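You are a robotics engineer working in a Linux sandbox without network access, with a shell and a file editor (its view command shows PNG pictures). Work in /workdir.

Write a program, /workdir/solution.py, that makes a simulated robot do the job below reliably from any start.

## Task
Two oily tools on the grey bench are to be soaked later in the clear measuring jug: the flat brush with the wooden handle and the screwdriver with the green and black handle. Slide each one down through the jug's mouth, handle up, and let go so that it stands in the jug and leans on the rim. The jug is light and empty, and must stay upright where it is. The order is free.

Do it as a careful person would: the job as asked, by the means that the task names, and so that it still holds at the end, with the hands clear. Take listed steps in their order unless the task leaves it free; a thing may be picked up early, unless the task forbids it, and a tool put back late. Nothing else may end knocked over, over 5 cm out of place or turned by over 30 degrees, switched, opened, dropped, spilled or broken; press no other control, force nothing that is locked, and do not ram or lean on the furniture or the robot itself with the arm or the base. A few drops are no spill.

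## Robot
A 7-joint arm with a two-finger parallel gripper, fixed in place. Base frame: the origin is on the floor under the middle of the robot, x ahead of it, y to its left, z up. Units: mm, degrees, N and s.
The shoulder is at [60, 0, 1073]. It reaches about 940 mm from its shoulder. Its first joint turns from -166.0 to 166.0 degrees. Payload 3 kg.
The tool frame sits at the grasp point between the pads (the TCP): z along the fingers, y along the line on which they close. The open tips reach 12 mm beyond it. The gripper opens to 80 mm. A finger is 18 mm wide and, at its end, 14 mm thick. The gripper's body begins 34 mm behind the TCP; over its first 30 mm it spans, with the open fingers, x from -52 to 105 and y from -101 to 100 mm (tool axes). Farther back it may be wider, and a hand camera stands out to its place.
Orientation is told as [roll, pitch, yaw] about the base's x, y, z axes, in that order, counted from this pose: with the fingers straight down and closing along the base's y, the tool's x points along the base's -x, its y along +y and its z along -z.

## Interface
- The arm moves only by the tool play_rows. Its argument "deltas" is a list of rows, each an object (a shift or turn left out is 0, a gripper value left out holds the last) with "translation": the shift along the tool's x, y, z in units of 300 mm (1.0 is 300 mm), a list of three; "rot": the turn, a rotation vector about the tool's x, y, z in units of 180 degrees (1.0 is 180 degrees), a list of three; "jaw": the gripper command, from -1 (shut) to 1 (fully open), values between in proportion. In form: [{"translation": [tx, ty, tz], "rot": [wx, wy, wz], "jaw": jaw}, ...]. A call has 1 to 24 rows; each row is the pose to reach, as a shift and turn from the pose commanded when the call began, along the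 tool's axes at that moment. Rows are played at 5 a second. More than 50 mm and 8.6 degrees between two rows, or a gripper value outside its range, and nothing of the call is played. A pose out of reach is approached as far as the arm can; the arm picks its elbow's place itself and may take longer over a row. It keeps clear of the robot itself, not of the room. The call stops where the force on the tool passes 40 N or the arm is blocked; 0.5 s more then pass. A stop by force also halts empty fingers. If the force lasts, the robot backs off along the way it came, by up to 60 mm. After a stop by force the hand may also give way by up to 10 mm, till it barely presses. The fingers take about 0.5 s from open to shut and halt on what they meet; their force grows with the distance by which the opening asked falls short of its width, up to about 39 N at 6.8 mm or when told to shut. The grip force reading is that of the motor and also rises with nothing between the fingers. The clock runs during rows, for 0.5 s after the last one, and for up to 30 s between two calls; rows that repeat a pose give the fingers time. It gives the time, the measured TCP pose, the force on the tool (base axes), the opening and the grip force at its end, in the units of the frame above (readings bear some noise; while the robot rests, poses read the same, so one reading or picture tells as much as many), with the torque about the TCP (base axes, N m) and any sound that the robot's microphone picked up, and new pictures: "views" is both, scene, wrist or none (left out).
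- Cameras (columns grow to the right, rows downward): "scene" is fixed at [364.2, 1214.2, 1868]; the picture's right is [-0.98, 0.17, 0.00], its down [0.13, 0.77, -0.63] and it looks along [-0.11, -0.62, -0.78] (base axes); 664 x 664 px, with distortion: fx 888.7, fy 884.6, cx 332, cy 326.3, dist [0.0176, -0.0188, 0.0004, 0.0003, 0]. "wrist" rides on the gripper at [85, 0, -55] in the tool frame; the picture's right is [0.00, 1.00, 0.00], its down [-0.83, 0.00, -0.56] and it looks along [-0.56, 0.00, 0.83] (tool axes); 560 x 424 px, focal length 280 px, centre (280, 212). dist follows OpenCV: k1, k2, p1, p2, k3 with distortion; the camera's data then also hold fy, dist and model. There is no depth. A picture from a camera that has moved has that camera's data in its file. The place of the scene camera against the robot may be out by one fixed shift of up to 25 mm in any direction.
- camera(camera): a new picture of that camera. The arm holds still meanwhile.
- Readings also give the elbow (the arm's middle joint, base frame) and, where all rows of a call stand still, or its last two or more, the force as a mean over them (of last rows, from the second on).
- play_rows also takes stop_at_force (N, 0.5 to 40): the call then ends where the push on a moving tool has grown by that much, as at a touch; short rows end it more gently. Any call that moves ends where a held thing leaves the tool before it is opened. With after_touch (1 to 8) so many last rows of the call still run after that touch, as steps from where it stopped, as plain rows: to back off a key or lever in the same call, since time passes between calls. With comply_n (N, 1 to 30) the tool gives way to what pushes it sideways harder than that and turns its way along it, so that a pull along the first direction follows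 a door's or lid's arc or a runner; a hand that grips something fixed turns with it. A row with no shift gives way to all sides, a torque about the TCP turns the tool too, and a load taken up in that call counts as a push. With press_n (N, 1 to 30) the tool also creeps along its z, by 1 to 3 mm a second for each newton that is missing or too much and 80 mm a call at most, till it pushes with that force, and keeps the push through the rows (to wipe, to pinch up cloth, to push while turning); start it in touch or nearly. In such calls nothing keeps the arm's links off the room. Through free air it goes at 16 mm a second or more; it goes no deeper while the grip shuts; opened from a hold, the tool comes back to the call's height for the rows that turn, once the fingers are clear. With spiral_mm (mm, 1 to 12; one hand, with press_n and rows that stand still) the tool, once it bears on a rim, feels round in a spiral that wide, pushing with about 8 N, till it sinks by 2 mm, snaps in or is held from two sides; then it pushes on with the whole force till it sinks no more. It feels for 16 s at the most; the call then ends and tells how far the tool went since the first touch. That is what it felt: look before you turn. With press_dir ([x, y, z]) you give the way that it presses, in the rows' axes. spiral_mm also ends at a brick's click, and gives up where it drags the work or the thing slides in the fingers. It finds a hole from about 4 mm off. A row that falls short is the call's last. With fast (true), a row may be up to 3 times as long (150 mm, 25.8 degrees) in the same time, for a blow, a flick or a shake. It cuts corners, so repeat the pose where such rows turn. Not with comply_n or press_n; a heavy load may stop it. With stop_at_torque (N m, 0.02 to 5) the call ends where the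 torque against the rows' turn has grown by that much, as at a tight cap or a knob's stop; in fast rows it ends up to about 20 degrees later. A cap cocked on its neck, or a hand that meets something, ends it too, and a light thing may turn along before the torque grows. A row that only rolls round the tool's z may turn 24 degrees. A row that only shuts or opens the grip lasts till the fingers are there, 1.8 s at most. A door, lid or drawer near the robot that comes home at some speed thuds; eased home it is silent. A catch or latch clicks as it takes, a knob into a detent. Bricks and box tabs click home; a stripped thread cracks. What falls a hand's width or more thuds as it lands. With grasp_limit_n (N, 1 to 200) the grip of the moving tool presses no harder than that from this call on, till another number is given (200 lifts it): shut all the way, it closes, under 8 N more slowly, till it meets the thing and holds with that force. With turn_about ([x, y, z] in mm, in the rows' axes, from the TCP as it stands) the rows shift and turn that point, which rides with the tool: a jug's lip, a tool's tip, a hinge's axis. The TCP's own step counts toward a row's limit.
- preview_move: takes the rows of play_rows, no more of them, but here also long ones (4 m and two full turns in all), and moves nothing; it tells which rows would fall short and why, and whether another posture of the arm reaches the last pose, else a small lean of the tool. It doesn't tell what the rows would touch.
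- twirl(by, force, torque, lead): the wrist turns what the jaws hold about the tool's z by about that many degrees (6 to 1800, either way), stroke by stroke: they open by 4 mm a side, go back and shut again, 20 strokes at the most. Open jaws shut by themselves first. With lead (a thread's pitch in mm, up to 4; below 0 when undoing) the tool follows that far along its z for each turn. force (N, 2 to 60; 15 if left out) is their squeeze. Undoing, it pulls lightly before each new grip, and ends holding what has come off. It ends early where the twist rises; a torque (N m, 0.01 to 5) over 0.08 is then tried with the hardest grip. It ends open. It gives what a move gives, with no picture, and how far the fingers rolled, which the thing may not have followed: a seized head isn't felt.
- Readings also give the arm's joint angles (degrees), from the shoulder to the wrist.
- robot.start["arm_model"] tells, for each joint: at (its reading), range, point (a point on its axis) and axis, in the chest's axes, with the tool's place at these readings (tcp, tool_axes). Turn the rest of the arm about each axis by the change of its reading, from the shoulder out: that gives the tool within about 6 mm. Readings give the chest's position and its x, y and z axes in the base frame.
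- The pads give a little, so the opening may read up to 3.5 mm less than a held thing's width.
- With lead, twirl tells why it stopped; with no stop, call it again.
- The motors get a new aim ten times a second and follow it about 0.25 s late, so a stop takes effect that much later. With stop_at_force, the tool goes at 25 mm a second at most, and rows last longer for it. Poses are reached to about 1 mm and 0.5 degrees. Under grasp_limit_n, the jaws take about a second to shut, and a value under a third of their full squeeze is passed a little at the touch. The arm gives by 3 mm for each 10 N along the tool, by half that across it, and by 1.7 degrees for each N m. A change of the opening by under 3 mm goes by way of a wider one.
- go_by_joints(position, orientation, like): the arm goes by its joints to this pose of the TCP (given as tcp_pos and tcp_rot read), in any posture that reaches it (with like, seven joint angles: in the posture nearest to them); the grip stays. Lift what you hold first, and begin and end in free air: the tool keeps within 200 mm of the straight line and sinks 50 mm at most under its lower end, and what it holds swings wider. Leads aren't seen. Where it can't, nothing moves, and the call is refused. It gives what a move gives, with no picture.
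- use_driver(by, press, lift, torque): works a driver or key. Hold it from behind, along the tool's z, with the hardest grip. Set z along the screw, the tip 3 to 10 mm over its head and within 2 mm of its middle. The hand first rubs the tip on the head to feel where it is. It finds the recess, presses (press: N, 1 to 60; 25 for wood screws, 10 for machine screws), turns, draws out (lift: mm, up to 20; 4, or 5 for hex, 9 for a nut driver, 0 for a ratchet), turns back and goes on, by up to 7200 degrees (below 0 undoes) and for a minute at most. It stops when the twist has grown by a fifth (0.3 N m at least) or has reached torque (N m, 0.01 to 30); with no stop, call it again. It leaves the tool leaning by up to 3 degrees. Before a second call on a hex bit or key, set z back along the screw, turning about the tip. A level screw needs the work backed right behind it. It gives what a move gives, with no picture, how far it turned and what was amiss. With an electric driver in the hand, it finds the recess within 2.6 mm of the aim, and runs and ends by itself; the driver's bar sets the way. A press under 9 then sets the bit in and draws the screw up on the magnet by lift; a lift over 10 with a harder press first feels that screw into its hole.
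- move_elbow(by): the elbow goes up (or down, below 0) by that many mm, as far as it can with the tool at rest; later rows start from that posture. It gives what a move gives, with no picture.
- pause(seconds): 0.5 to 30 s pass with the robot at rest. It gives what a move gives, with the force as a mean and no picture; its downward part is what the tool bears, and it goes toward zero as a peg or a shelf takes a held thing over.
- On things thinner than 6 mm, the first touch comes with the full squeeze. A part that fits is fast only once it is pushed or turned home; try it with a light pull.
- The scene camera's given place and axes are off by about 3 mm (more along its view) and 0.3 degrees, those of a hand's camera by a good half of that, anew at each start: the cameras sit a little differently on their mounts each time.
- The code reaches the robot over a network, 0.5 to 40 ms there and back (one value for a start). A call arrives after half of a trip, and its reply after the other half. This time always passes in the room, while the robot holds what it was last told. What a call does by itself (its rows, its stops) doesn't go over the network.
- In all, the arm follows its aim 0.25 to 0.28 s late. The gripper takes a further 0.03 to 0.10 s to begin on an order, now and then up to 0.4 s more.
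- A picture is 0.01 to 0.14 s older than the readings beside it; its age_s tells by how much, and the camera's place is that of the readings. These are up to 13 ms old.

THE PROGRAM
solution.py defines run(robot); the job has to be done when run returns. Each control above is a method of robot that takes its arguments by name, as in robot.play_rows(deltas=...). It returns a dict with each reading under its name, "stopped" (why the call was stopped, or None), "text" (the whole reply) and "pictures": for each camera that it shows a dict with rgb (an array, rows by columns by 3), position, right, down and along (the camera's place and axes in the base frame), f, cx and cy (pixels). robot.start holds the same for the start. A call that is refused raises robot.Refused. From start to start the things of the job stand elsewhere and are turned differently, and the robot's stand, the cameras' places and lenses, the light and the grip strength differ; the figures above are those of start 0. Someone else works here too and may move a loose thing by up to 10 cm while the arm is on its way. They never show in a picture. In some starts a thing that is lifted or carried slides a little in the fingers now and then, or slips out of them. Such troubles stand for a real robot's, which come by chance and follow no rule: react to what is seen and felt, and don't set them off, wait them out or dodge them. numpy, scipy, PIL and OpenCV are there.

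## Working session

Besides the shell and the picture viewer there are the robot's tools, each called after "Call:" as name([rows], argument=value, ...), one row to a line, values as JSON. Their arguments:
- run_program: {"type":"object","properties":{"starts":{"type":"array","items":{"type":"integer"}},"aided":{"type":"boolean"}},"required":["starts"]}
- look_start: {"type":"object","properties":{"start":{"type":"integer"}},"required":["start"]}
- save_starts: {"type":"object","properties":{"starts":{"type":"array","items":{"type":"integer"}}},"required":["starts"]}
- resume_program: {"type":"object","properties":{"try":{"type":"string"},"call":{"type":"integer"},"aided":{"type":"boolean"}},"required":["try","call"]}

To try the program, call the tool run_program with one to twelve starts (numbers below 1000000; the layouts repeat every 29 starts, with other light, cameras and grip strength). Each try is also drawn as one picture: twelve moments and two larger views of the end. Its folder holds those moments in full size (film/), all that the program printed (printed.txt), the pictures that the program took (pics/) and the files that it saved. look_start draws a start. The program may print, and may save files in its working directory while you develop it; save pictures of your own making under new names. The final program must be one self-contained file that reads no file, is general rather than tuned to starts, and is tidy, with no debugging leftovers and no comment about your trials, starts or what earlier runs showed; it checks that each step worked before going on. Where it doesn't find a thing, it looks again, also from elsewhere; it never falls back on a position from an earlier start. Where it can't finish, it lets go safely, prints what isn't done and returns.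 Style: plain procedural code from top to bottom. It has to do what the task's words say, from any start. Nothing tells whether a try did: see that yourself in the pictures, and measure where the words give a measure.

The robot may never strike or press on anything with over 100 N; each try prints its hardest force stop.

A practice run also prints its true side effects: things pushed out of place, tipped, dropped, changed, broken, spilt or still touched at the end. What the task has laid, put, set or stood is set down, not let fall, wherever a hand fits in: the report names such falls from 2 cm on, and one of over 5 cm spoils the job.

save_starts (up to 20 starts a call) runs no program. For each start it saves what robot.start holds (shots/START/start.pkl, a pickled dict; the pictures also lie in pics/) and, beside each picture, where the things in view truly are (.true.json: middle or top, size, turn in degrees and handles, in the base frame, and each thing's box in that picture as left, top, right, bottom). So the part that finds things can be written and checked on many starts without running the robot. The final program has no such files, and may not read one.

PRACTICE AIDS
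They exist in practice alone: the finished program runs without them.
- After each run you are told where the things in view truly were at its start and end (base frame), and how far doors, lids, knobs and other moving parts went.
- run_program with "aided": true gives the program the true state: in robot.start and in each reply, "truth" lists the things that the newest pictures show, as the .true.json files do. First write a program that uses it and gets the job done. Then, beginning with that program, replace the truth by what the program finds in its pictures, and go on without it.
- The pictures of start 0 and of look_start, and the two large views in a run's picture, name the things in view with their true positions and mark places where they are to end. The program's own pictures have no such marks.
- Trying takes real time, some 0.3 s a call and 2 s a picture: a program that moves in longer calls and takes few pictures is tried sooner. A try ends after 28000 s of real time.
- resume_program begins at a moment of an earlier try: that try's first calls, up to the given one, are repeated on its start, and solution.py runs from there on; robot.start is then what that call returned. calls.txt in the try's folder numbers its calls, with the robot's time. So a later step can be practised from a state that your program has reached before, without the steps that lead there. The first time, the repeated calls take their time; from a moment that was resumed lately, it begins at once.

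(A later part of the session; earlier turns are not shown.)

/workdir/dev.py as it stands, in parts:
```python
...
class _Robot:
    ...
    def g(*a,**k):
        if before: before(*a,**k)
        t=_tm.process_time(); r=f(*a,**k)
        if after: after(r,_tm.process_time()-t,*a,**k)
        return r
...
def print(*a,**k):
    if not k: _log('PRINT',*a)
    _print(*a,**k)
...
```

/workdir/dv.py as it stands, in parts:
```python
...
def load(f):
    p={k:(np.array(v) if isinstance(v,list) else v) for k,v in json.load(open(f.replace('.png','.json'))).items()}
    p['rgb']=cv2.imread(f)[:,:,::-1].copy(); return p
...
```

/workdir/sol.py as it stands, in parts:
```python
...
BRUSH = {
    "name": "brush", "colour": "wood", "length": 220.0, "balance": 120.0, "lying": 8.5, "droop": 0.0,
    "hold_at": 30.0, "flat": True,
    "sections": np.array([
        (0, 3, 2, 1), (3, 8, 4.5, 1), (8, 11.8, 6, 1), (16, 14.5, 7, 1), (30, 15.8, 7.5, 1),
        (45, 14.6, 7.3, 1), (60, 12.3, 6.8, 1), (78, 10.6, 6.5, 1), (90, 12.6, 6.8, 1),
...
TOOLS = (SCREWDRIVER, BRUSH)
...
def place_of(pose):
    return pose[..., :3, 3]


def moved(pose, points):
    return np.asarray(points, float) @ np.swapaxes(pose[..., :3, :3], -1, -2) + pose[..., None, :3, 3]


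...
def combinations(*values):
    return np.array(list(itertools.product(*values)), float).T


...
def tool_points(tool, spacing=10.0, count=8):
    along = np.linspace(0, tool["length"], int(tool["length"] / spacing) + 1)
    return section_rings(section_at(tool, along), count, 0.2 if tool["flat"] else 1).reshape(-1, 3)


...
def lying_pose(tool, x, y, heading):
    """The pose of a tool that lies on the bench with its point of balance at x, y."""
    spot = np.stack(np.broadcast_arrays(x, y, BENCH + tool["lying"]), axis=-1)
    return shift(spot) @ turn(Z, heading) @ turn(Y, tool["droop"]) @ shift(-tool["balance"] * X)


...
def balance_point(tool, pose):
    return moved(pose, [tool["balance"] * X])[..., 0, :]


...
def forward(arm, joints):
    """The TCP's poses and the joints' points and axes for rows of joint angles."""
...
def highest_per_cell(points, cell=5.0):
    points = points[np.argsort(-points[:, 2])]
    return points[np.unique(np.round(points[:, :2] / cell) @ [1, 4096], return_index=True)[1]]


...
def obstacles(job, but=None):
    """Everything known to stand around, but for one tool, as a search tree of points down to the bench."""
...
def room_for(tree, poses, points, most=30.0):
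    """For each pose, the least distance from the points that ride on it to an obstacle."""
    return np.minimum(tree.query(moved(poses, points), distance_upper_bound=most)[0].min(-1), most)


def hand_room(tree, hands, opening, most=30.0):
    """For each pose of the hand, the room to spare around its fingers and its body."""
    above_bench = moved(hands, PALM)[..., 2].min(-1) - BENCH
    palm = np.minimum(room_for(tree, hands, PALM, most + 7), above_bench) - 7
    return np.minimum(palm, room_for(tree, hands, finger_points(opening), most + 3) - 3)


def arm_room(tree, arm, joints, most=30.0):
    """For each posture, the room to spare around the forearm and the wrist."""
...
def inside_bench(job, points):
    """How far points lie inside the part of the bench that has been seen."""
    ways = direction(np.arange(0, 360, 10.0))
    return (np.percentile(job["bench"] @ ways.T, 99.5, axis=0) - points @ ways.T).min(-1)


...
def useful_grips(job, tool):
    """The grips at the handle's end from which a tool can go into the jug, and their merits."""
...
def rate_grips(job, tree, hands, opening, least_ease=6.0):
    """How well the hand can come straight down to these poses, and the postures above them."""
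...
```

Call:
run_program(starts=[1,3,7,6,11,12], aided=true)

```text
start 1: the program ran to its end; ended at 230 s after 139 calls; force stops 0; side effects: none; picture: runs/015_start1/film.png
truly, at the start (base frame, mm): chip brush middle [539.0, 714.0, 738.0], turned -8.0 degrees; measuring jug middle [408.0, 329.0, 802.0], turned -74.0 degrees; cross screwdriver middle [387.0, 96.0, 745.0], turned 66.0 degrees; aluminium blank middle [557.0, 197.0, 771.0], turned -90.0 degrees; aluminium blank middle [557.0, 282.0, 771.0], turned -90.0 degrees; aluminium blank middle [607.0, 282.0, 771.0], turned -90.0 degrees
truly, at the end (base frame, mm): chip brush middle [368.0, 362.0, 841.0], turned -28.0 degrees; measuring jug middle [408.0, 329.0, 802.0], turned -74.0 degrees; cross screwdriver middle [404.0, 348.0, 824.0], turned -123.0 degrees; aluminium blank middle [557.0, 282.0, 771.0], turned -90.0 degrees; aluminium blank middle [557.0, 197.0, 771.0], turned -90.0 degrees; aluminium blank middle [607.0, 282.0, 771.0], turned -90.0 degrees; blank rack middle [582.0, 240.0, 741.0], turned -90.0 degrees; milled heart middle [583.0, 478.0, 743.0], turned -93.0 degrees; parts tray middle [582.0, 480.0, 739.0], turned -89.0 degrees; milled heart middle [583.0, 544.0, 743.0], turned -86.0 degrees
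truly, parts that move: light switch turns from 0 (shut) to 60 (open) degrees: 60 at the start, 60 to 60 on the way, 60 at the end; main switch turns from 0 (shut) to 90 (open) degrees: 90 at the start, 90 to 90 on the way, 90 at the end; vice switch turns from 0 (shut) to 60 (open) degrees: 0 at the start, 0 to 0 on the way, 0 at the end; program switch turns from 0 (shut) to 60 (open) degrees: 0 at the start, 0 to 0 on the way, 0 at the end; table button slides from 0 (shut) to 4 (open) mm: -0 at the start, -0 to -0 on the way, -0 at the end; reset button slides from 0 (shut) to 4 (open) mm: -0 at the start, -0 to -0 on the way, -0 at the end; stop button slides from 0 (shut) to 4 (open) mm: -0 at the start, -0 to -0 on the way, -0 at the end; start button slides from 0 (shut) to 4 (open) mm: -0 at the start, -0 to -0 on the way, -0 at the end
Trouble: the screwdriver no longer lies where it lay.
Both tools stand in the jug.

start 3: the program ran to its end; ended at 264 s after 155 calls; force stops 0; side effects: none; picture: runs/015_start3/film.png
truly, at the start (base frame, mm): chip brush middle [928.0, 140.0, 738.0], turned 91.0 degrees; measuring jug middle [550.0, -21.0, 802.0], turned -82.0 degrees; cross screwdriver middle [380.0, -166.0, 745.0], turned 176.0 degrees
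truly, at the end (base frame, mm): chip brush middle [525.0, -76.0, 841.0], turned 91.0 degrees; measuring jug middle [529.0, -49.0, 802.0], turned -73.0 degrees; cross screwdriver middle [528.0, -34.0, 824.0], turned -173.0 degrees; aluminium blank middle [529.0, -263.0, 771.0], turned -135.0 degrees; milled heart middle [685.0, -143.0, 743.0], turned -138.0 degrees; parts tray middle [686.0, -141.0, 739.0], turned -134.0 degrees; aluminium blank middle [564.0, -299.0, 771.0], turned -135.0 degrees; milled heart middle [732.0, -97.0, 743.0], turned -131.0 degrees; aluminium blank middle [468.0, -324.0, 771.0], turned -135.0 degrees; blank rack middle [516.0, -311.0, 741.0], turned -135.0 degrees
truly, parts that move: light switch turns from 0 (shut) to 60 (open) degrees: 60 at the start, 60 to 60 on the way, 60 at the end; main switch turns from 0 (shut) to 90 (open) degrees: 90 at the start, 90 to 90 on the way, 90 at the end; vice switch turns from 0 (shut) to 60 (open) degrees: 0 at the start, 0 to 0 on the way, 0 at the end; program switch turns from 0 (shut) to 60 (open) degrees: 0 at the start, 0 to 0 on the way, 0 at the end; table button slides from 0 (shut) to 4 (open) mm: -0 at the start, -0 to -0 on the way, -0 at the end
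Both tools stand in the jug.

start 7: the program ran to its end; ended at 305 s after 180 calls; force stops 0; side effects: none; picture: runs/015_start7/film.png
truly, at the start (base frame, mm): chip brush middle [885.0, 194.0, 738.0], turned -125.0 degrees; measuring jug middle [712.0, 52.0, 802.0], turned 120.0 degrees; cross screwdriver middle [468.0, -107.0, 745.0], turned -30.0 degrees
truly, at the end (base frame, mm): chip brush middle [751.0, 14.0, 841.0], turned 136.0 degrees; measuring jug middle [712.0, 52.0, 802.0], turned 120.0 degrees; cross screwdriver middle [720.0, 43.0, 824.0], turned -137.0 degrees; milled heart middle [769.0, -140.0, 743.0], turned -131.0 degrees; milled heart middle [722.0, -187.0, 743.0], turned -138.0 degrees; parts tray middle [723.0, -185.0, 739.0], turned -134.0 degrees; aluminium blank middle [565.0, -307.0, 771.0], turned -135.0 degrees; aluminium blank middle [601.0, -342.0, 771.0], turned -135.0 degrees; blank rack middle [553.0, -355.0, 741.0], turned -135.0 degrees; aluminium blank middle [505.0, -367.0, 771.0], turned -135.0 degrees
truly, parts that move: light switch turns from 0 (shut) to 60 (open) degrees: 60 at the start, 60 to 60 on the way, 60 at the end; main switch turns from 0 (shut) to 90 (open) degrees: 90 at the start, 90 to 90 on the way, 90 at the end; vice switch turns from 0 (shut) to 60 (open) degrees: 0 at the start, 0 to 0 on the way, 0 at the end
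Both tools stand in the jug.

start 6: the program ran to its end; ended at 249 s after 151 calls; force stops 0; side effects: none; picture: runs/015_start6/film.png
truly, at the start (base frame, mm): chip brush middle [643.0, 632.0, 738.0], turned 14.0 degrees; measuring jug middle [484.0, 438.0, 802.0], turned -16.0 degrees; cross screwdriver middle [349.0, -123.0, 745.0], turned 99.0 degrees
truly, at the end (base frame, mm): chip brush middle [451.0, 477.0, 841.0], turned -59.0 degrees; measuring jug middle [484.0, 438.0, 802.0], turned -16.0 degrees; cross screwdriver middle [472.0, 445.0, 824.0], turned -150.0 degrees; milled heart middle [636.0, 307.0, 743.0], turned -86.0 degrees; milled heart middle [636.0, 241.0, 743.0], turned -93.0 degrees; parts tray middle [635.0, 243.0, 739.0], turned -89.0 degrees
truly, parts that move: vice switch turns from 0 (shut) to 60 (open) degrees: 0 at the start, 0 to 0 on the way, 0 at the end; light switch turns from 0 (shut) to 60 (open) degrees: 60 at the start, 60 to 60 on the way, 60 at the end; main switch turns from 0 (shut) to 90 (open) degrees: 90 at the start, 90 to 90 on the way, 90 at the end; program switch turns from 0 (shut) to 60 (open) degrees: 0 at the start, 0 to 0 on the way, 0 at the end; table button slides from 0 (shut) to 4 (open) mm: -0 at the start, -0 to -0 on the way, -0 at the end; reset button slides from 0 (shut) to 4 (open) mm: -0 at the start, -0 to -0 on the way, -0 at the end; stop button slides from 0 (shut) to 4 (open) mm: -0 at the start, -0 to -0 on the way, -0 at the end
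Both tools stand in the jug.

start 11: the program ran to its end; ended at 286 s after 168 calls; force stops 0; side effects: none; picture: runs/015_start11/film.png
truly, at the start (base frame, mm): chip brush middle [915.0, 133.0, 738.0], turned -30.0 degrees; measuring jug middle [699.0, 74.0, 802.0], turned -51.0 degrees; cross screwdriver middle [441.0, -169.0, 745.0], turned 48.0 degrees; aluminium blank middle [584.0, -279.0, 771.0], turned -135.0 degrees
truly, at the end (base frame, mm): chip brush middle [699.0, 125.0, 841.0], turned -104.0 degrees; measuring jug middle [699.0, 74.0, 802.0], turned -51.0 degrees; cross screwdriver middle [694.0, 86.0, 824.0], turned 168.0 degrees; milled heart middle [801.0, -99.0, 743.0], turned -138.0 degrees; milled heart middle [847.0, -52.0, 743.0], turned -131.0 degrees; parts tray middle [801.0, -97.0, 739.0], turned -134.0 degrees; aluminium blank middle [644.0, -219.0, 771.0], turned -135.0 degrees; aluminium blank middle [679.0, -254.0, 771.0], turned -135.0 degrees
truly, parts that move: light switch turns from 0 (shut) to 60 (open) degrees: 60 at the start, 60 to 60 on the way, 60 at the end; main switch turns from 0 (shut) to 90 (open) degrees: 90 at the start, 90 to 90 on the way, 90 at the end; vice switch turns from 0 (shut) to 60 (open) degrees: 0 at the start, 0 to 0 on the way, 0 at the end; program switch turns from 0 (shut) to 60 (open) degrees: 0 at the start, 0 to 0 on the way, 0 at the end; table button slides from 0 (shut) to 4 (open) mm: -0 at the start, -0 to -0 on the way, -0 at the end
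Trouble: the screwdriver no longer lies where it lay.
Both tools stand in the jug.

start 12: the program ran to its end; ended at 2045 s after 1276 calls; force stops 0; side effects: none; picture: runs/015_start12/film.png
truly, at the start (base frame, mm): chip brush middle [906.0, 162.0, 738.0], turned 145.0 degrees; measuring jug middle [734.0, 39.0, 802.0], turned 45.0 degrees; cross screwdriver middle [518.0, 30.0, 745.0], turned 45.0 degrees
truly, at the end (base frame, mm): chip brush middle [788.0, 167.0, 738.0], turned 138.0 degrees; measuring jug middle [734.0, 39.0, 802.0], turned 45.0 degrees; cross screwdriver middle [738.0, 24.0, 829.0], turned 167.0 degrees; milled heart middle [810.0, -89.0, 743.0], turned -138.0 degrees; aluminium blank middle [654.0, -209.0, 771.0], turned -135.0 degrees; parts tray middle [811.0, -87.0, 739.0], turned -134.0 degrees; milled heart middle [857.0, -42.0, 743.0], turned -131.0 degrees; aluminium blank middle [689.0, -244.0, 771.0], turned -135.0 degrees; aluminium blank middle [594.0, -269.0, 771.0], turned -135.0 degrees; blank rack middle [641.0, -257.0, 741.0], turned -135.0 degrees
truly, parts that move: light switch turns from 0 (shut) to 60 (open) degrees: 60 at the start, 60 to 60 on the way, 60 at the end; main switch turns from 0 (shut) to 90 (open) degrees: 90 at the start, 90 to 90 on the way, 90 at the end; vice switch turns from 0 (shut) to 60 (open) degrees: 0 at the start, 0 to 0 on the way, 0 at the end; program switch turns from 0 (shut) to 60 (open) degrees: 0 at the start, 0 to 0 on the way, 0 at the end
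Trouble: the screwdriver no longer lies where it lay.
Trouble: the handle of the brush cannot be reached.
Trouble: the handle of the brush cannot be reached.
Trouble: the handle of the brush cannot be reached.
Trouble: the handle of the brush cannot be reached.
Trouble: the handle of the brush cannot be reached.
Trouble: the handle of the brush cannot be reached.
Trouble: the handle of the brush cannot be reached.
Trouble: the handle of the brush cannot be reached.
Not seen standing in the jug: the brush.
```

```bash
cd /workdir && python3 rep.py 015 | cut -c1-700; grep -n -A14 -m2 STROKE runs/015_start12/dev.txt | cut -c1-200; grep -n -B3 -A12 -m1 STROKE runs/015_start7/dev.txt | cut -c1-200
```

```text
1: drag sc@84/-0.45 [39 screwdriver no longer lies where it lay.] sc@26/0.69 P23>60/h24 s.53 s.52 nodrag stroke br@30/0.64 P13>150/h37 s.55 s.52 [230 Both tools stand in jug.] sc [-24,-33,3] 30>57 r-2.2 br [-12,6,12] 15>150 r0.2
3: drag sc@84/0.32 sc@26/0.69 P23>-0/h24 s.49 s.48 nodrag stroke JUG-21,-28 br@30/0.34 P13>-90/h83 s.51 L.41 P13>-90/h80 s.53 s.51 [263 Both tools stand in jug.] sc [-41,-5,2] 30>7 r-1.7 br [-2,-11,11] 16>-87 r0.4
6: drag sc@42/0.55 sc@26/0.69 P23>30/h24 s.42 s.39 nodrag stroke br@30/0.64 P13>120/h37 s.42 s.38 L.32 P13>120/h37 s.41 s.37 [248 Both tools stand in jug.] sc [-37,-19,3] 30>31 r-1.3 br [-4,10,11] 16>121 r0.2
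7: drag sc@84/-0.2 sc@26/0.69 P23>45/h24 s.59 s.57 nodrag stroke nodrag stroke drag br@140/0.26 br@30/0.64 P15>-45/h35 P15>-45/h29 s.59 s.54 [305 Both tools stand in jug.] sc [-31,-27,3] 30>43 r-1.2 br [9,-4,11] 17>-44 r0.6
11: sc@26/0.69 [42 screwdriver no longer lies where it lay.] drag sc@84/-0.45 sc@26/0.69 P23>-15/h24 s.64 s.62 nodrag stroke br@30/0.64 P13>75/h37 s.45 s.45 [285 Both tools stand in jug.] sc [-39,12,4] 29>-13 r-0.4 br [0,12,11] 16>74 r0.4
12: drag sc@84/0.06 [40 screwdriver no longer lies where it lay.] drag sc@84/-0.2 sc@26/0.69 P23>-15/h24 s.40 s.31 drag br@196/-0.5 drag br@196/0.0 drag br@196/0.0 drag br@182/0.0 drag br@196/0.0 drag br@182/0.0 [391 handle of brush cannot be reached.] drag br@196/0.0 drag br@182/0.0 drag br@196/0.0 drag br@182/0.0 drag br@196/0.0 drag br@182/0.0 [618 handle of brush cannot be reached.] drag br@196/0.0 drag br@182/0.0 drag br@196/0.0 drag br@182/0.0 drag br@196/0.0 drag br@182/0.0 [843 handle of brush cannot be reached.] drag br@196/0.0 drag br@182/0.0 drag br@196/0.0 drag br@182/0.0 drag br@196/0.0 drag br@182/0.0 [1069 handle of brush cannot be reached.] drag br@168/-0.26 drag br@182/0.0 d
37-139.0  lying brush 0.92 ([952, 289], -125) err mid [-6.0, 0.3, 0.5] dir [-0.1, 0.0]
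38-139.0  grips [33.3, 28.8, 22.9, 21.2, 18.5, 19.1, 14.8] edge 91 t1.3
39-139.0  DRAG None t0.4
40:139.0  STROKE ([907, 289], -125, '-8.7') t0.5
41-153.1  hover v28 0.97 gap 1.5 err mid [-6.9, -0.3, 0.5] dir [-0.4, 0.0]
42-157.4    stop 89 play_rows stopped in row 7: the force on the tool changed by as much as was asked; the commanded pose now lies on the ro [-0.1, -0.5, 0.7]
43-157.4    slide short 5.5 [23, 80, -11, 44, -44, 39, -90]
44-172.3 survey [838, 191] v32 t4.3
45-172.3  lying brush 0.93 ([907, 289], -125) err mid [-5.6, -0.0, 0.5] dir [-0.0, 0.0]
46-172.3  grips [33.3, 28.8, 22.9, 21.2, 18.5, 19.1, 14.8] edge 128 t1.3
47-172.3  DRAG None t0.4
48-172.3  STROKE ([868, 311], -125, '-3.4') t0.7
49-188.2  hover v33 0.96 gap 1.0 err mid [-4.7, -0.1, 0.5] dir [-0.3, 0.0]
50-192.6    stop 109 play_rows stopped in row 6: the force on the tool changed by as much as was asked; the commanded pose now lies on the ro [0.0, -0.4, 1.5]
51-192.6    slide short 6.9 [18, 75, -3, 44, -14, 59, -91]
52-205.9 survey [799, 213] v37 t4.2
```

View /workdir/runs/015_start12/film.png

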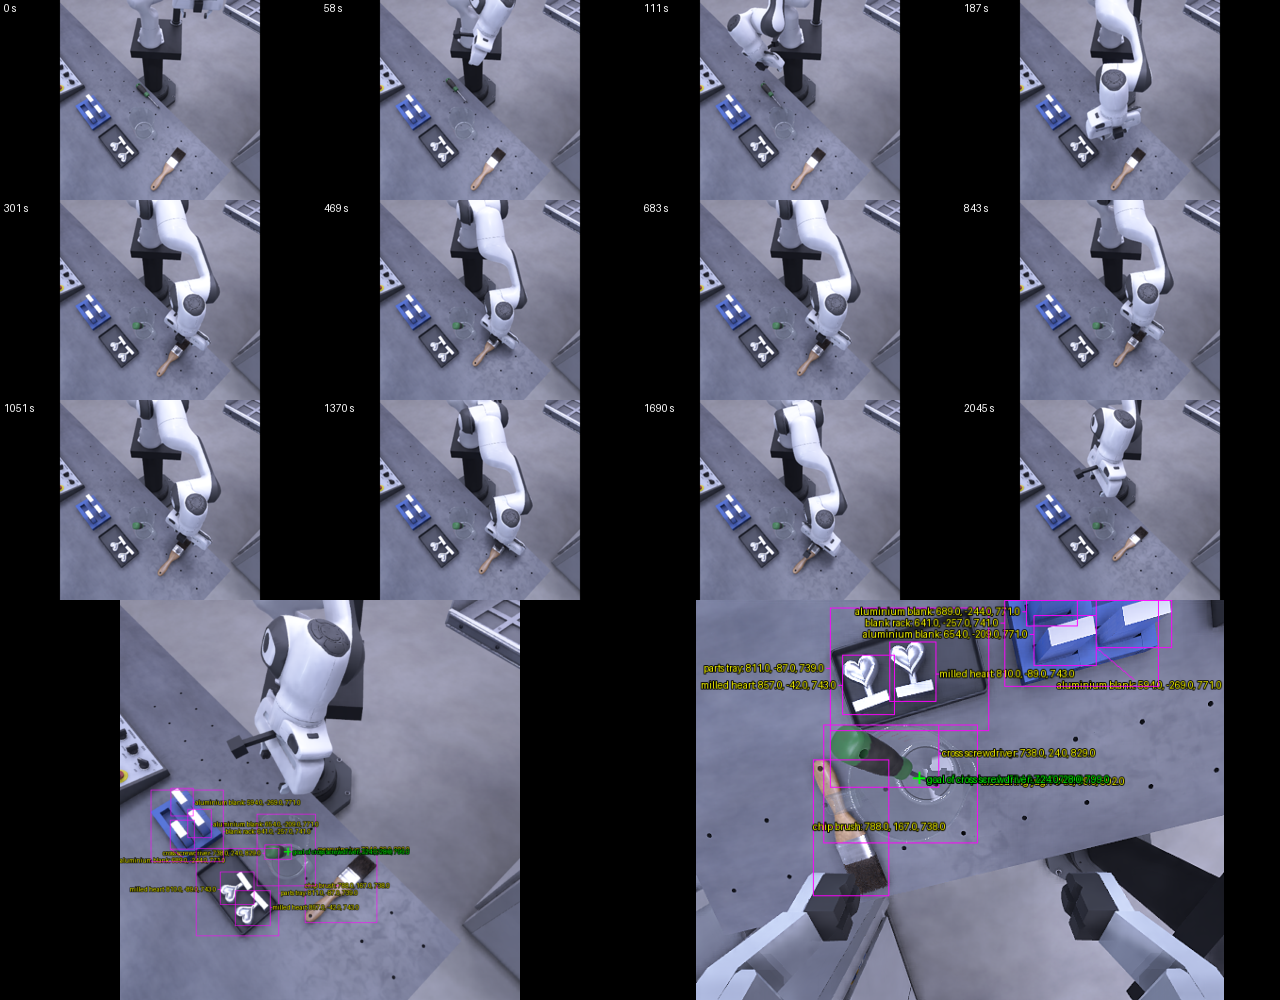

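```bash
cd /workdir && grep -n "DRAG\|lying brush\|grips" runs/015_start12/dev.txt | sed -n 10,40p | cut -c1-140; echo; grep -n -B14 -A12 "JUG MOVED" runs/015_start3/dev.txt | cut -c1-220; cat t_plan.py
```

```text
53:218.7  lying brush 0.96 ([952, 98], 144) err mid [-4.8, -0.8, 0.5] dir [0.3, 0.0]
54:218.7  grips [30.9, 26.3, 24.6, 22.9, 20.4, 18.9, 16.8] edge 174 t1.2
55:218.7  DRAG ([907, 98], 144, '-3.2') t0.6
61:254.9  lying brush 0.96 ([902, 93], 143) err mid [-4.9, -0.0, 0.5] dir [0.6, 0.0]
62:254.9  grips [30.9, 26.3, 24.6, 22.9, 20.4, 18.9, 16.8] edge 148 t1.0
63:254.9  DRAG ([941, 116], 143, '-4.2') t0.7
69:293.8  lying brush 0.95 ([941, 117], 145) err mid [-3.0, 0.2, 0.5] dir [0.6, 0.0]
70:293.8  grips [30.9, 26.3, 24.6, 22.9, 20.4, 18.9, 16.8] edge 163 t1.0
71:293.8  DRAG ([902, 95], 145, '-1.5') t0.7
77:330.7  lying brush 0.96 ([899, 94], 144) err mid [-3.7, -0.4, 0.5] dir [-0.1, 0.0]
78:330.7  grips [30.9, 26.3, 24.6, 22.9, 20.4, 18.9, 16.8] edge 153 t1.2
79:330.7  DRAG ([938, 117], 144, '-3.9') t0.7
85:366.5  lying brush 0.95 ([939, 118], 144) err mid [-3.3, -0.6, 0.5] dir [0.4, 0.0]
86:366.5  grips [30.9, 26.3, 24.6, 22.9, 20.4, 18.9, 16.8] edge 166 t1.3
87:366.5  DRAG ([900, 95], 144, '-1.5') t0.7
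98:413.5  lying brush 0.96 ([900, 95], 144) err mid [-4.0, -0.9, 0.5] dir [0.0, 0.0]
99:413.5  grips [30.7, 26.3, 24.6, 22.9, 20.4, 18.9, 16.3] edge 156 t1.3
100:413.5  DRAG ([939, 117], 144, '-4.0') t0.6
106:448.5  lying brush 0.95 ([938, 116], 144) err mid [-3.6, -0.6, 0.5] dir [-0.2, 0.0]
107:448.5  grips [30.7, 26.3, 24.6, 22.9, 20.4, 18.9, 16.3] edge 166 t1.1
108:448.5  DRAG ([899, 94], 144, '-1.4') t0.7
114:484.7  lying brush 0.96 ([898, 96], 144) err mid [-3.3, -0.4, 0.5] dir [-0.0, 0.0]
115:484.7  grips [30.7, 26.3, 24.6, 22.9, 20.4, 18.9, 16.3] edge 156 t1.1
116:484.7  DRAG ([937, 118], 144, '-3.9') t0.6
122:521.2  lying brush 0.96 ([936, 119], 144) err mid [-3.3, -0.7, 0.5] dir [-0.1, 0.0]
123:521.2  grips [30.7, 26.3, 24.6, 22.9, 20.4, 18.9, 16.3] edge 162 t1.1
124:521.2  DRAG ([897, 96], 144, '-1.4') t0.7
130:559.0  lying brush 0.96 ([900, 97], 145) err mid [-4.5, -0.2, 0.5] dir [-0.2, 0.0]
131:559.0  grips [30.7, 26.3, 24.6, 22.9, 20.4, 18.9, 16.3] edge 155 t1.3
132:559.0  DRAG ([939, 120], 145, '-3.9') t0.6
138:594.2  lying brush 0.96 ([937, 117], 144) err mid [-3.9, -0.4, 0.5] dir [-0.2, 0.0]

31-106.5    stop 60 play_rows stopped in row 11: the force on the tool changed by as much as was asked; the commanded pose now lies on the r [-0.3, -1.2, 0.2]
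32-106.5    slide short 11.4 [-7, 10, 5, 146, -6, 1, 4]
33-106.5 open; tip [-22.4, -0.1, 8.1]
34-121.8 survey [547, -6] v23 t4.3
35-121.8  jug v23 n4 0.51 [548, -5] -85 err [0.5, 1.8] -3
36-121.8  standing screwdriver 0.92 tip [-20, 3, 4] lean 23 to -2 err mid [-1.8, -1.9, -6.3] dir [-0.9, -5.7] rim -0.3
37-134.9 survey [927, 147] v27 t4.3
38-134.9  lying brush 0.95 ([931, 28], 91) err mid [-2.0, -1.0, 0.5] dir [0.0, 0.0]
39-134.9  grips [30.2, 28.5, 26.8, 23.6, 17.4, 19.6, 16.9] edge 149 t1.4
40-134.9  DRAG None t0.4
41-134.9  STROKE ([818, -37], 91, '51.7') t0.4
42-153.6  hover v28 0.96 gap 2.6 err mid [-3.7, 0.0, 0.5] dir [0.6, 0.0]
43-157.8    stop 89 play_rows stopped in row 5: the force on the tool changed by as much as was asked; the commanded pose now lies on the ro [0.2, 0.7, 1.6]
44-157.8    slide short 6.2 [14, 84, -11, 41, -34, 18, -121]
45:157.8    JUG MOVED [550.0, -21.0, 802.0] [529.0, -49.0, 802.0] -82.0 -74.0 0
46-175.7 survey [816, 83] v32 t4.2
47-175.7  lying brush 0.96 ([821, -39], 91) err mid [-4.8, -2.0, 0.5] dir [0.3, 0.0]
48-175.7  grips [30.2, 28.5, 26.8, 23.6, 17.4, 19.6, 16.9] edge 267 t1.2
49-175.7 take brush [30.0, 0.0, 7.4] z [0.34, -0.0, -0.94] D
50-193.9  hover v33 0.96 gap 2.5 err mid [-3.0, -0.4, 0.5] dir [0.4, 0.0]
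51-198.1  holding w 30.5
52-198.1  find_held v34 0.97 gap 2.9 tilt 21.3 [29.1, -0.0, 5.7] err mid [-2.0, -0.6, -0.3] dir [0.3, -1.4]
53-201.7  fit_held v35 0.96 gap 1.4 tilt 21.8 [29.1, -0.0, 5.7] err mid [-1.8, -0.5, -0.9] dir [0.2, -1.4]
54-201.7  plan 44 ('tip', [0, -12, 6], 'lean 13 to -90', 'hand tilt 83', 'score 26.8', 'merit 12.0', 'room 10.5', 'ease 58.4') t0.1
55-213.1  fit_held v36 0.93 gap 2.2 tilt 22.0 [29.1, -0.0, 5.7] err mid [-1.3, -0.1, -1.3] dir [-0.2, -2.5]
56-214.3  jug v36 n1 0.51 [530, -42] -75 err [5.3, -7.1] -2
57-222.4 survey [548, -5] v38 t0.4
import sys,pickle,time
from sol import *
D=pickle.load(open(sys.argv[1]+'/dev.pkl','rb')); job=D['jobs'][int(sys.argv[2])]; tool=TOOLS[int(sys.argv[3])]
tree=obstacles(job,but=tool); g,m=useful_grips(job,tool)
goals,prom=better_places(job,tree,tool,g,m); print(len(goals),prom[:10].round(1))
p=plan_drag(job,tool,g,m); print(p and (p['score'],place_of(p['grip'])))
im=np.full((800,800,3),255,np.uint8); c=balance_point(tool,job['lying'][tool['name']])
def dots(P,col,r=1):
    for k,q in enumerate(P): cv2.circle(im,(int(400+q[0]-c[0]),int(400-q[1]+c[1])),r,col(q) if callable(col) else col,-1)
cm=cv2.applyColorMap(np.arange(256,dtype=np.uint8)[None],cv2.COLORMAP_TURBO)[0]
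dots(job['bench'],(210,210,210),2); dots(highest_per_cell(tree.data),lambda q:cm[int(np.clip((q[2]-730)*255/200,0,255))].tolist(),2)
dots(moved(job['lying'][tool['name']],tool_points(tool)),(0,0,0))
if p: dots(moved(p['goal'],tool_points(tool)),(0,160,0)); dots(moved(job['lying'][tool['name']]@p['grip'],PALM),(255,0,255),0)
cv2.imwrite('v/a.png',im)
```

```bash
cd /workdir && cat > t_arm.py <<'E'
import sys,pickle
from sol import *
D=pickle.load(open(sys.argv[1]+'/dev.pkl','rb')); job=D['jobs'][int(sys.argv[2])]
q=np.array(eval(sys.argv[3]),float)
p,pts,ax=forward(job['arm'],q); print(pts[0].round()); print(p[0].round(2))
print(place_of(job['jug']), [ (k,place_of(v).round()) for k,v in job['standing'].items()])
print(arm_room(obstacles(job,BRUSH),job['arm'],q[None],200), hand_room(obstacles(job,BRUSH),p,0,200))
E
python3 t_arm.py runs/015_start3 2 "[14, 84, -11, 41, -34, 18, -121]"; ls runs/015_start3 runs/015_start3/film; sed -n 85,93p runs/015_start3/calls.txt | cut -c1-250; sed -n 1,30p runs/015_start3/dev.txt | cut -c1-150
```

```text
[[  60.   -0. 1073.]
 [  60.   -0. 1073.]
 [ 365.   76. 1106.]
 [ 377.   63. 1025.]
 [ 736.  115.  876.]
 [ 736.  115.  876.]
 [ 858.  164.  832.]]
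[[ 6.9000e-01 -2.3000e-01  6.9000e-01  9.2711e+02]
 [-1.6000e-01 -9.7000e-01 -1.6000e-01  1.4728e+02]
 [ 7.1000e-01  0.0000e+00 -7.1000e-01  7.6142e+02]
 [ 0.0000e+00  0.0000e+00  0.0000e+00  1.0000e+00]]
[548.49270633  -4.80902111 730.        ] [('screwdriver', array([609.,  -5., 922.]))]
[2.07729552] [21.57753393]
runs/015_start3:
calls.txt
dev.pkl
dev.txt
film
film.png
pics
printed.txt
solution.py

runs/015_start3/film:
00_0s.png
01_22s.png
02_45s.png
03_63s.png
04_85s.png
05_95s.png
06_117s.png
07_154s.png
08_184s.png
09_214s.png
10_233s.png
11_264s.png
85 149.5 s play_rows
86 153.6 s play_rows
87 153.6 s camera
88 156.2 s play_rows
89 157.8 s play_rows
90 163.1 s play_rows
91 165.0 s play_rows
92 166.7 s play_rows
93 168.0 s play_rows
  0.0  mount [-0.9, -0.6, 0.0]
  0.0  lying screwdriver 0.90 ([480, -180], 176) err mid [1.1, 6.3, -2.6] dir [-0.5, -3.5]
  0.0  lying brush 0.94 ([930, 27], 91) err mid [-2.6, 0.4, 0.5] dir [0.4, 0.0]
  0.0  jug v0 n1 0.52 [549, -12] -80 err [0.8, -5.5] 1
  9.9 survey [549, -12] v4 t4.0
  9.9  jug v4 n4 0.61 [547, -6] -85 err [-0.8, 0.9] -3
 23.6 survey [408, -175] v8 t4.1
 23.6  lying screwdriver 0.82 ([482, -174], 175) err mid [-0.8, -1.1, -2.7] dir [-1.1, -3.5]
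 23.6  grips [40.5, 39.2, 33.6, 27.3, 33.2, 20.1] edge 155 t2.8
 23.6  DRAG ([379, -151], -125, '78.0') t2.0
 23.6 take screwdriver [83.9, 0.0, 1.9] z [0.32, -0.0, -0.95] D
 34.3    posture off [-24, 1, -1, 151, -7, 43, -14] [-10, 1, -14, 150, -7, 43, -14]
 39.8  hover v9 0.85 gap 2.5 err mid [-2.3, -0.1, -2.8] dir [-0.6, -3.5]
 43.8  holding w 26.9
 50.6    stop 27 play_rows stopped in row 4: the force on the tool changed by as much as was asked; the commanded pose now lies on the ro [-0.6, -0.2,
 50.6 open; tip [-285.3, -311.5, 6.1]
 63.1 survey [337, -210] v13 t3.9
 63.1  lying screwdriver 0.82 ([378, -150], -125) err mid [-3.2, -1.5, -2.8] dir [0.1, -3.5]
 63.1  grips [40.5, 39.3, 33.6, 27.3, 33.2, 20.1] edge 126 t3.1
 63.1 take screwdriver [26.0, 0.0, 0.0] z [0.69, -0.0, -0.73] D
 77.3  hover v14 0.82 gap 2.4 err mid [-2.4, 0.2, -2.8] dir [-0.2, -3.5]
 81.4  holding w 32.6
 81.4  find_held v15 0.92 gap 3.5 tilt 42.0 [25.4, 0.0, 2.8] err mid [-2.4, 0.6, -4.2] dir [0.3, -1.3]
 85.2  fit_held v16 0.92 gap 2.0 tilt 42.7 [25.1, 0.0, 2.8] err mid [-2.1, 0.8, -5.2] dir [0.5, -2.7]
 85.2  plan 480 ('tip', [-24, 0, 5], 'lean 23 to -0', 'hand tilt 24', 'score 40.4', 'merit 19.7', 'room 7.1', 'ease 24.4') t0.5
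 90.1  fit_held v17 0.85 gap 2.7 tilt 42.9 [24.9, 0.0, 2.8] err mid [-2.5, 0.6, -4.9] dir [0.9, -2.9]
 91.3  jug v17 n1 0.49 [554, -14] -85 err [5.7, -7.1] -3
 95.1  jug v17 n1 0.48 [554, -14] -80 err [5.7, -7.8] 1
 95.1  fit_held v18 0.86 gap 3.2 tilt 43.1 [25.1, 0.0, 2.8] err mid [-2.7, 0.8, -5.6] dir [1.2, -3.2]
 99.6  fit_held v19 0.87 gap 2.4 tilt 42.8 [25.3, 0.0, 2.8] err mid [-2.5, 0.9, -5.0] dir [0.7, -2.4]
```

View /workdir/runs/015_start3/film.png

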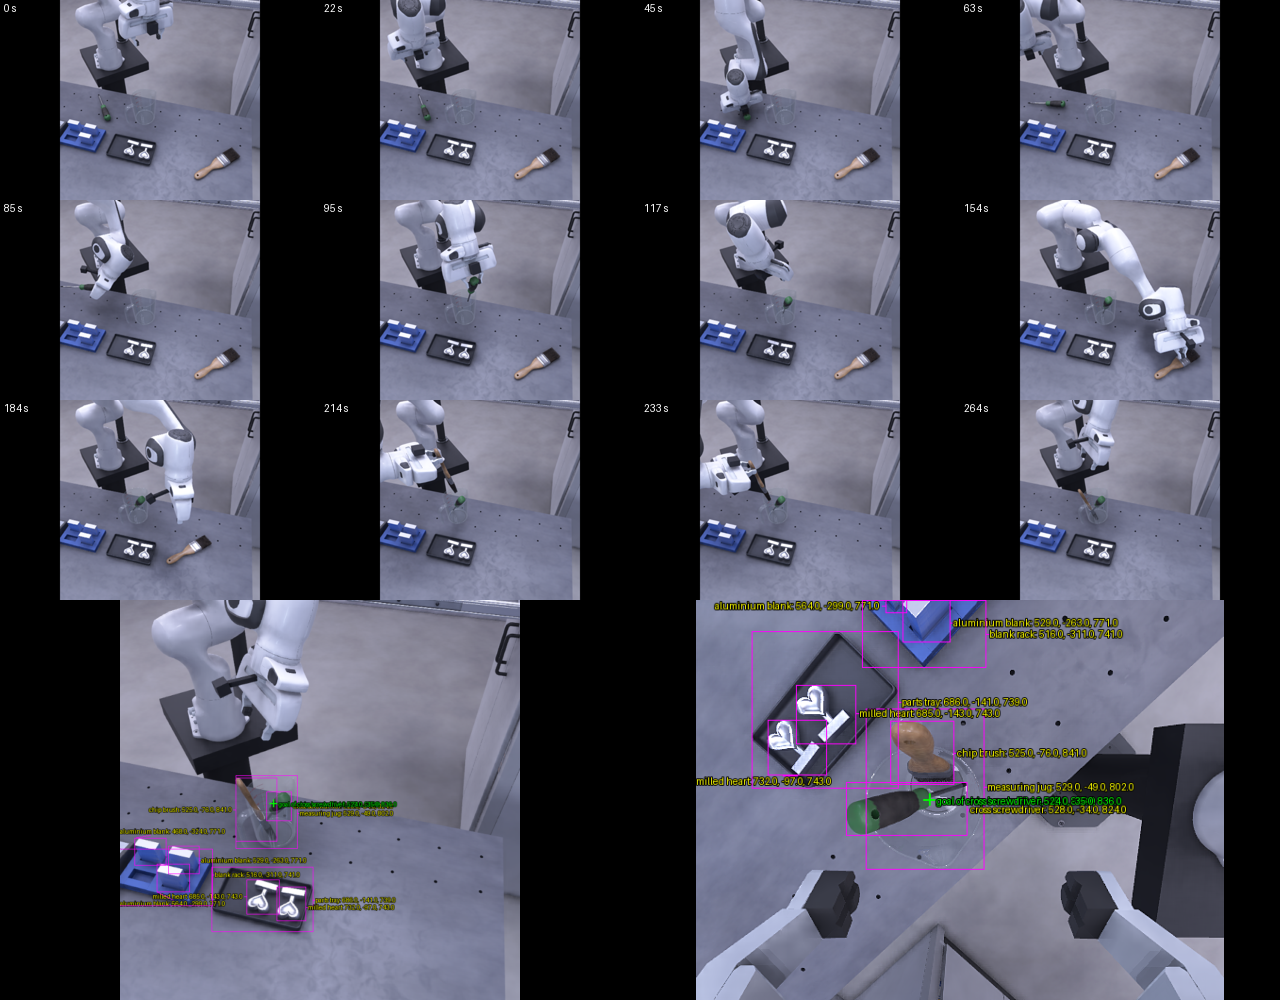

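```bash
cd /workdir && sed -i 's/better_places(job,tree,tool,g,m)/better_places(job,tree,tool,g,m,range(-90,91,30))/' t_plan.py && cat > t_goal.py <<'E'
import sys,pickle,time
from sol import *
D=pickle.load(open(sys.argv[1]+'/dev.pkl','rb')); job=D['jobs'][int(sys.argv[2])]; tool=TOOLS[int(sys.argv[3])]
tree=obstacles(job,but=tool); g,m=useful_grips(job,tool)
c=balance_point(tool,job['lying'][tool['name']])
dx,dy,h=combinations(range(-360,361,40),range(-360,361,40),range(0,360,30))
goals=lying_pose(tool,c[0]+dx,c[1]+dy,h)
t=time.time()
room=room_for(tree,goals,tool_points(tool)); sup=inside_bench(job, moved(goals, [(tool["balance"] + step) * X for step in (-45, 45)])).min(1)
goals=goals[(room>8)&(sup>20)]; print(len(goals))
best=np.full(len(goals),-np.inf)
for k in range(0,len(g),2):
    best=np.maximum(best,m[k]+rate_grips(job,tree,goals@g[k],58)[0])
print(np.isfinite(best).sum(),time.time()-t)
im=np.full((800,800,3),255,np.uint8)
P=lambda q:(int(400+q[0]-c[0]),int(400-q[1]+c[1]))
def dots(Q,col,r=1):
    for k,q in enumerate(Q): cv2.circle(im,P(q),r,col(q) if callable(col) else col,-1)
cm=cv2.applyColorMap(np.arange(256,dtype=np.uint8)[None],cv2.COLORMAP_TURBO)[0]
dots(job['bench'],(210,210,210),2); dots(highest_per_cell(tree.data),lambda q:cm[int(np.clip((q[2]-730)*255/200,0,255))].tolist(),2)
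dots(moved(job['lying'][tool['name']],tool_points(tool)),(0,0,0))
for G,b in zip(goals,best):
    q=balance_point(tool,G)
    cv2.line(im,P(q),P(q-17*G[:3,0]),(0,0,255) if np.isfinite(b) else (170,200,170),1)
cv2.imwrite('v/a.png',im)
E
python3 t_goal.py runs/015_start12 3 1
```

```text
891
139 1.3515572547912598
```

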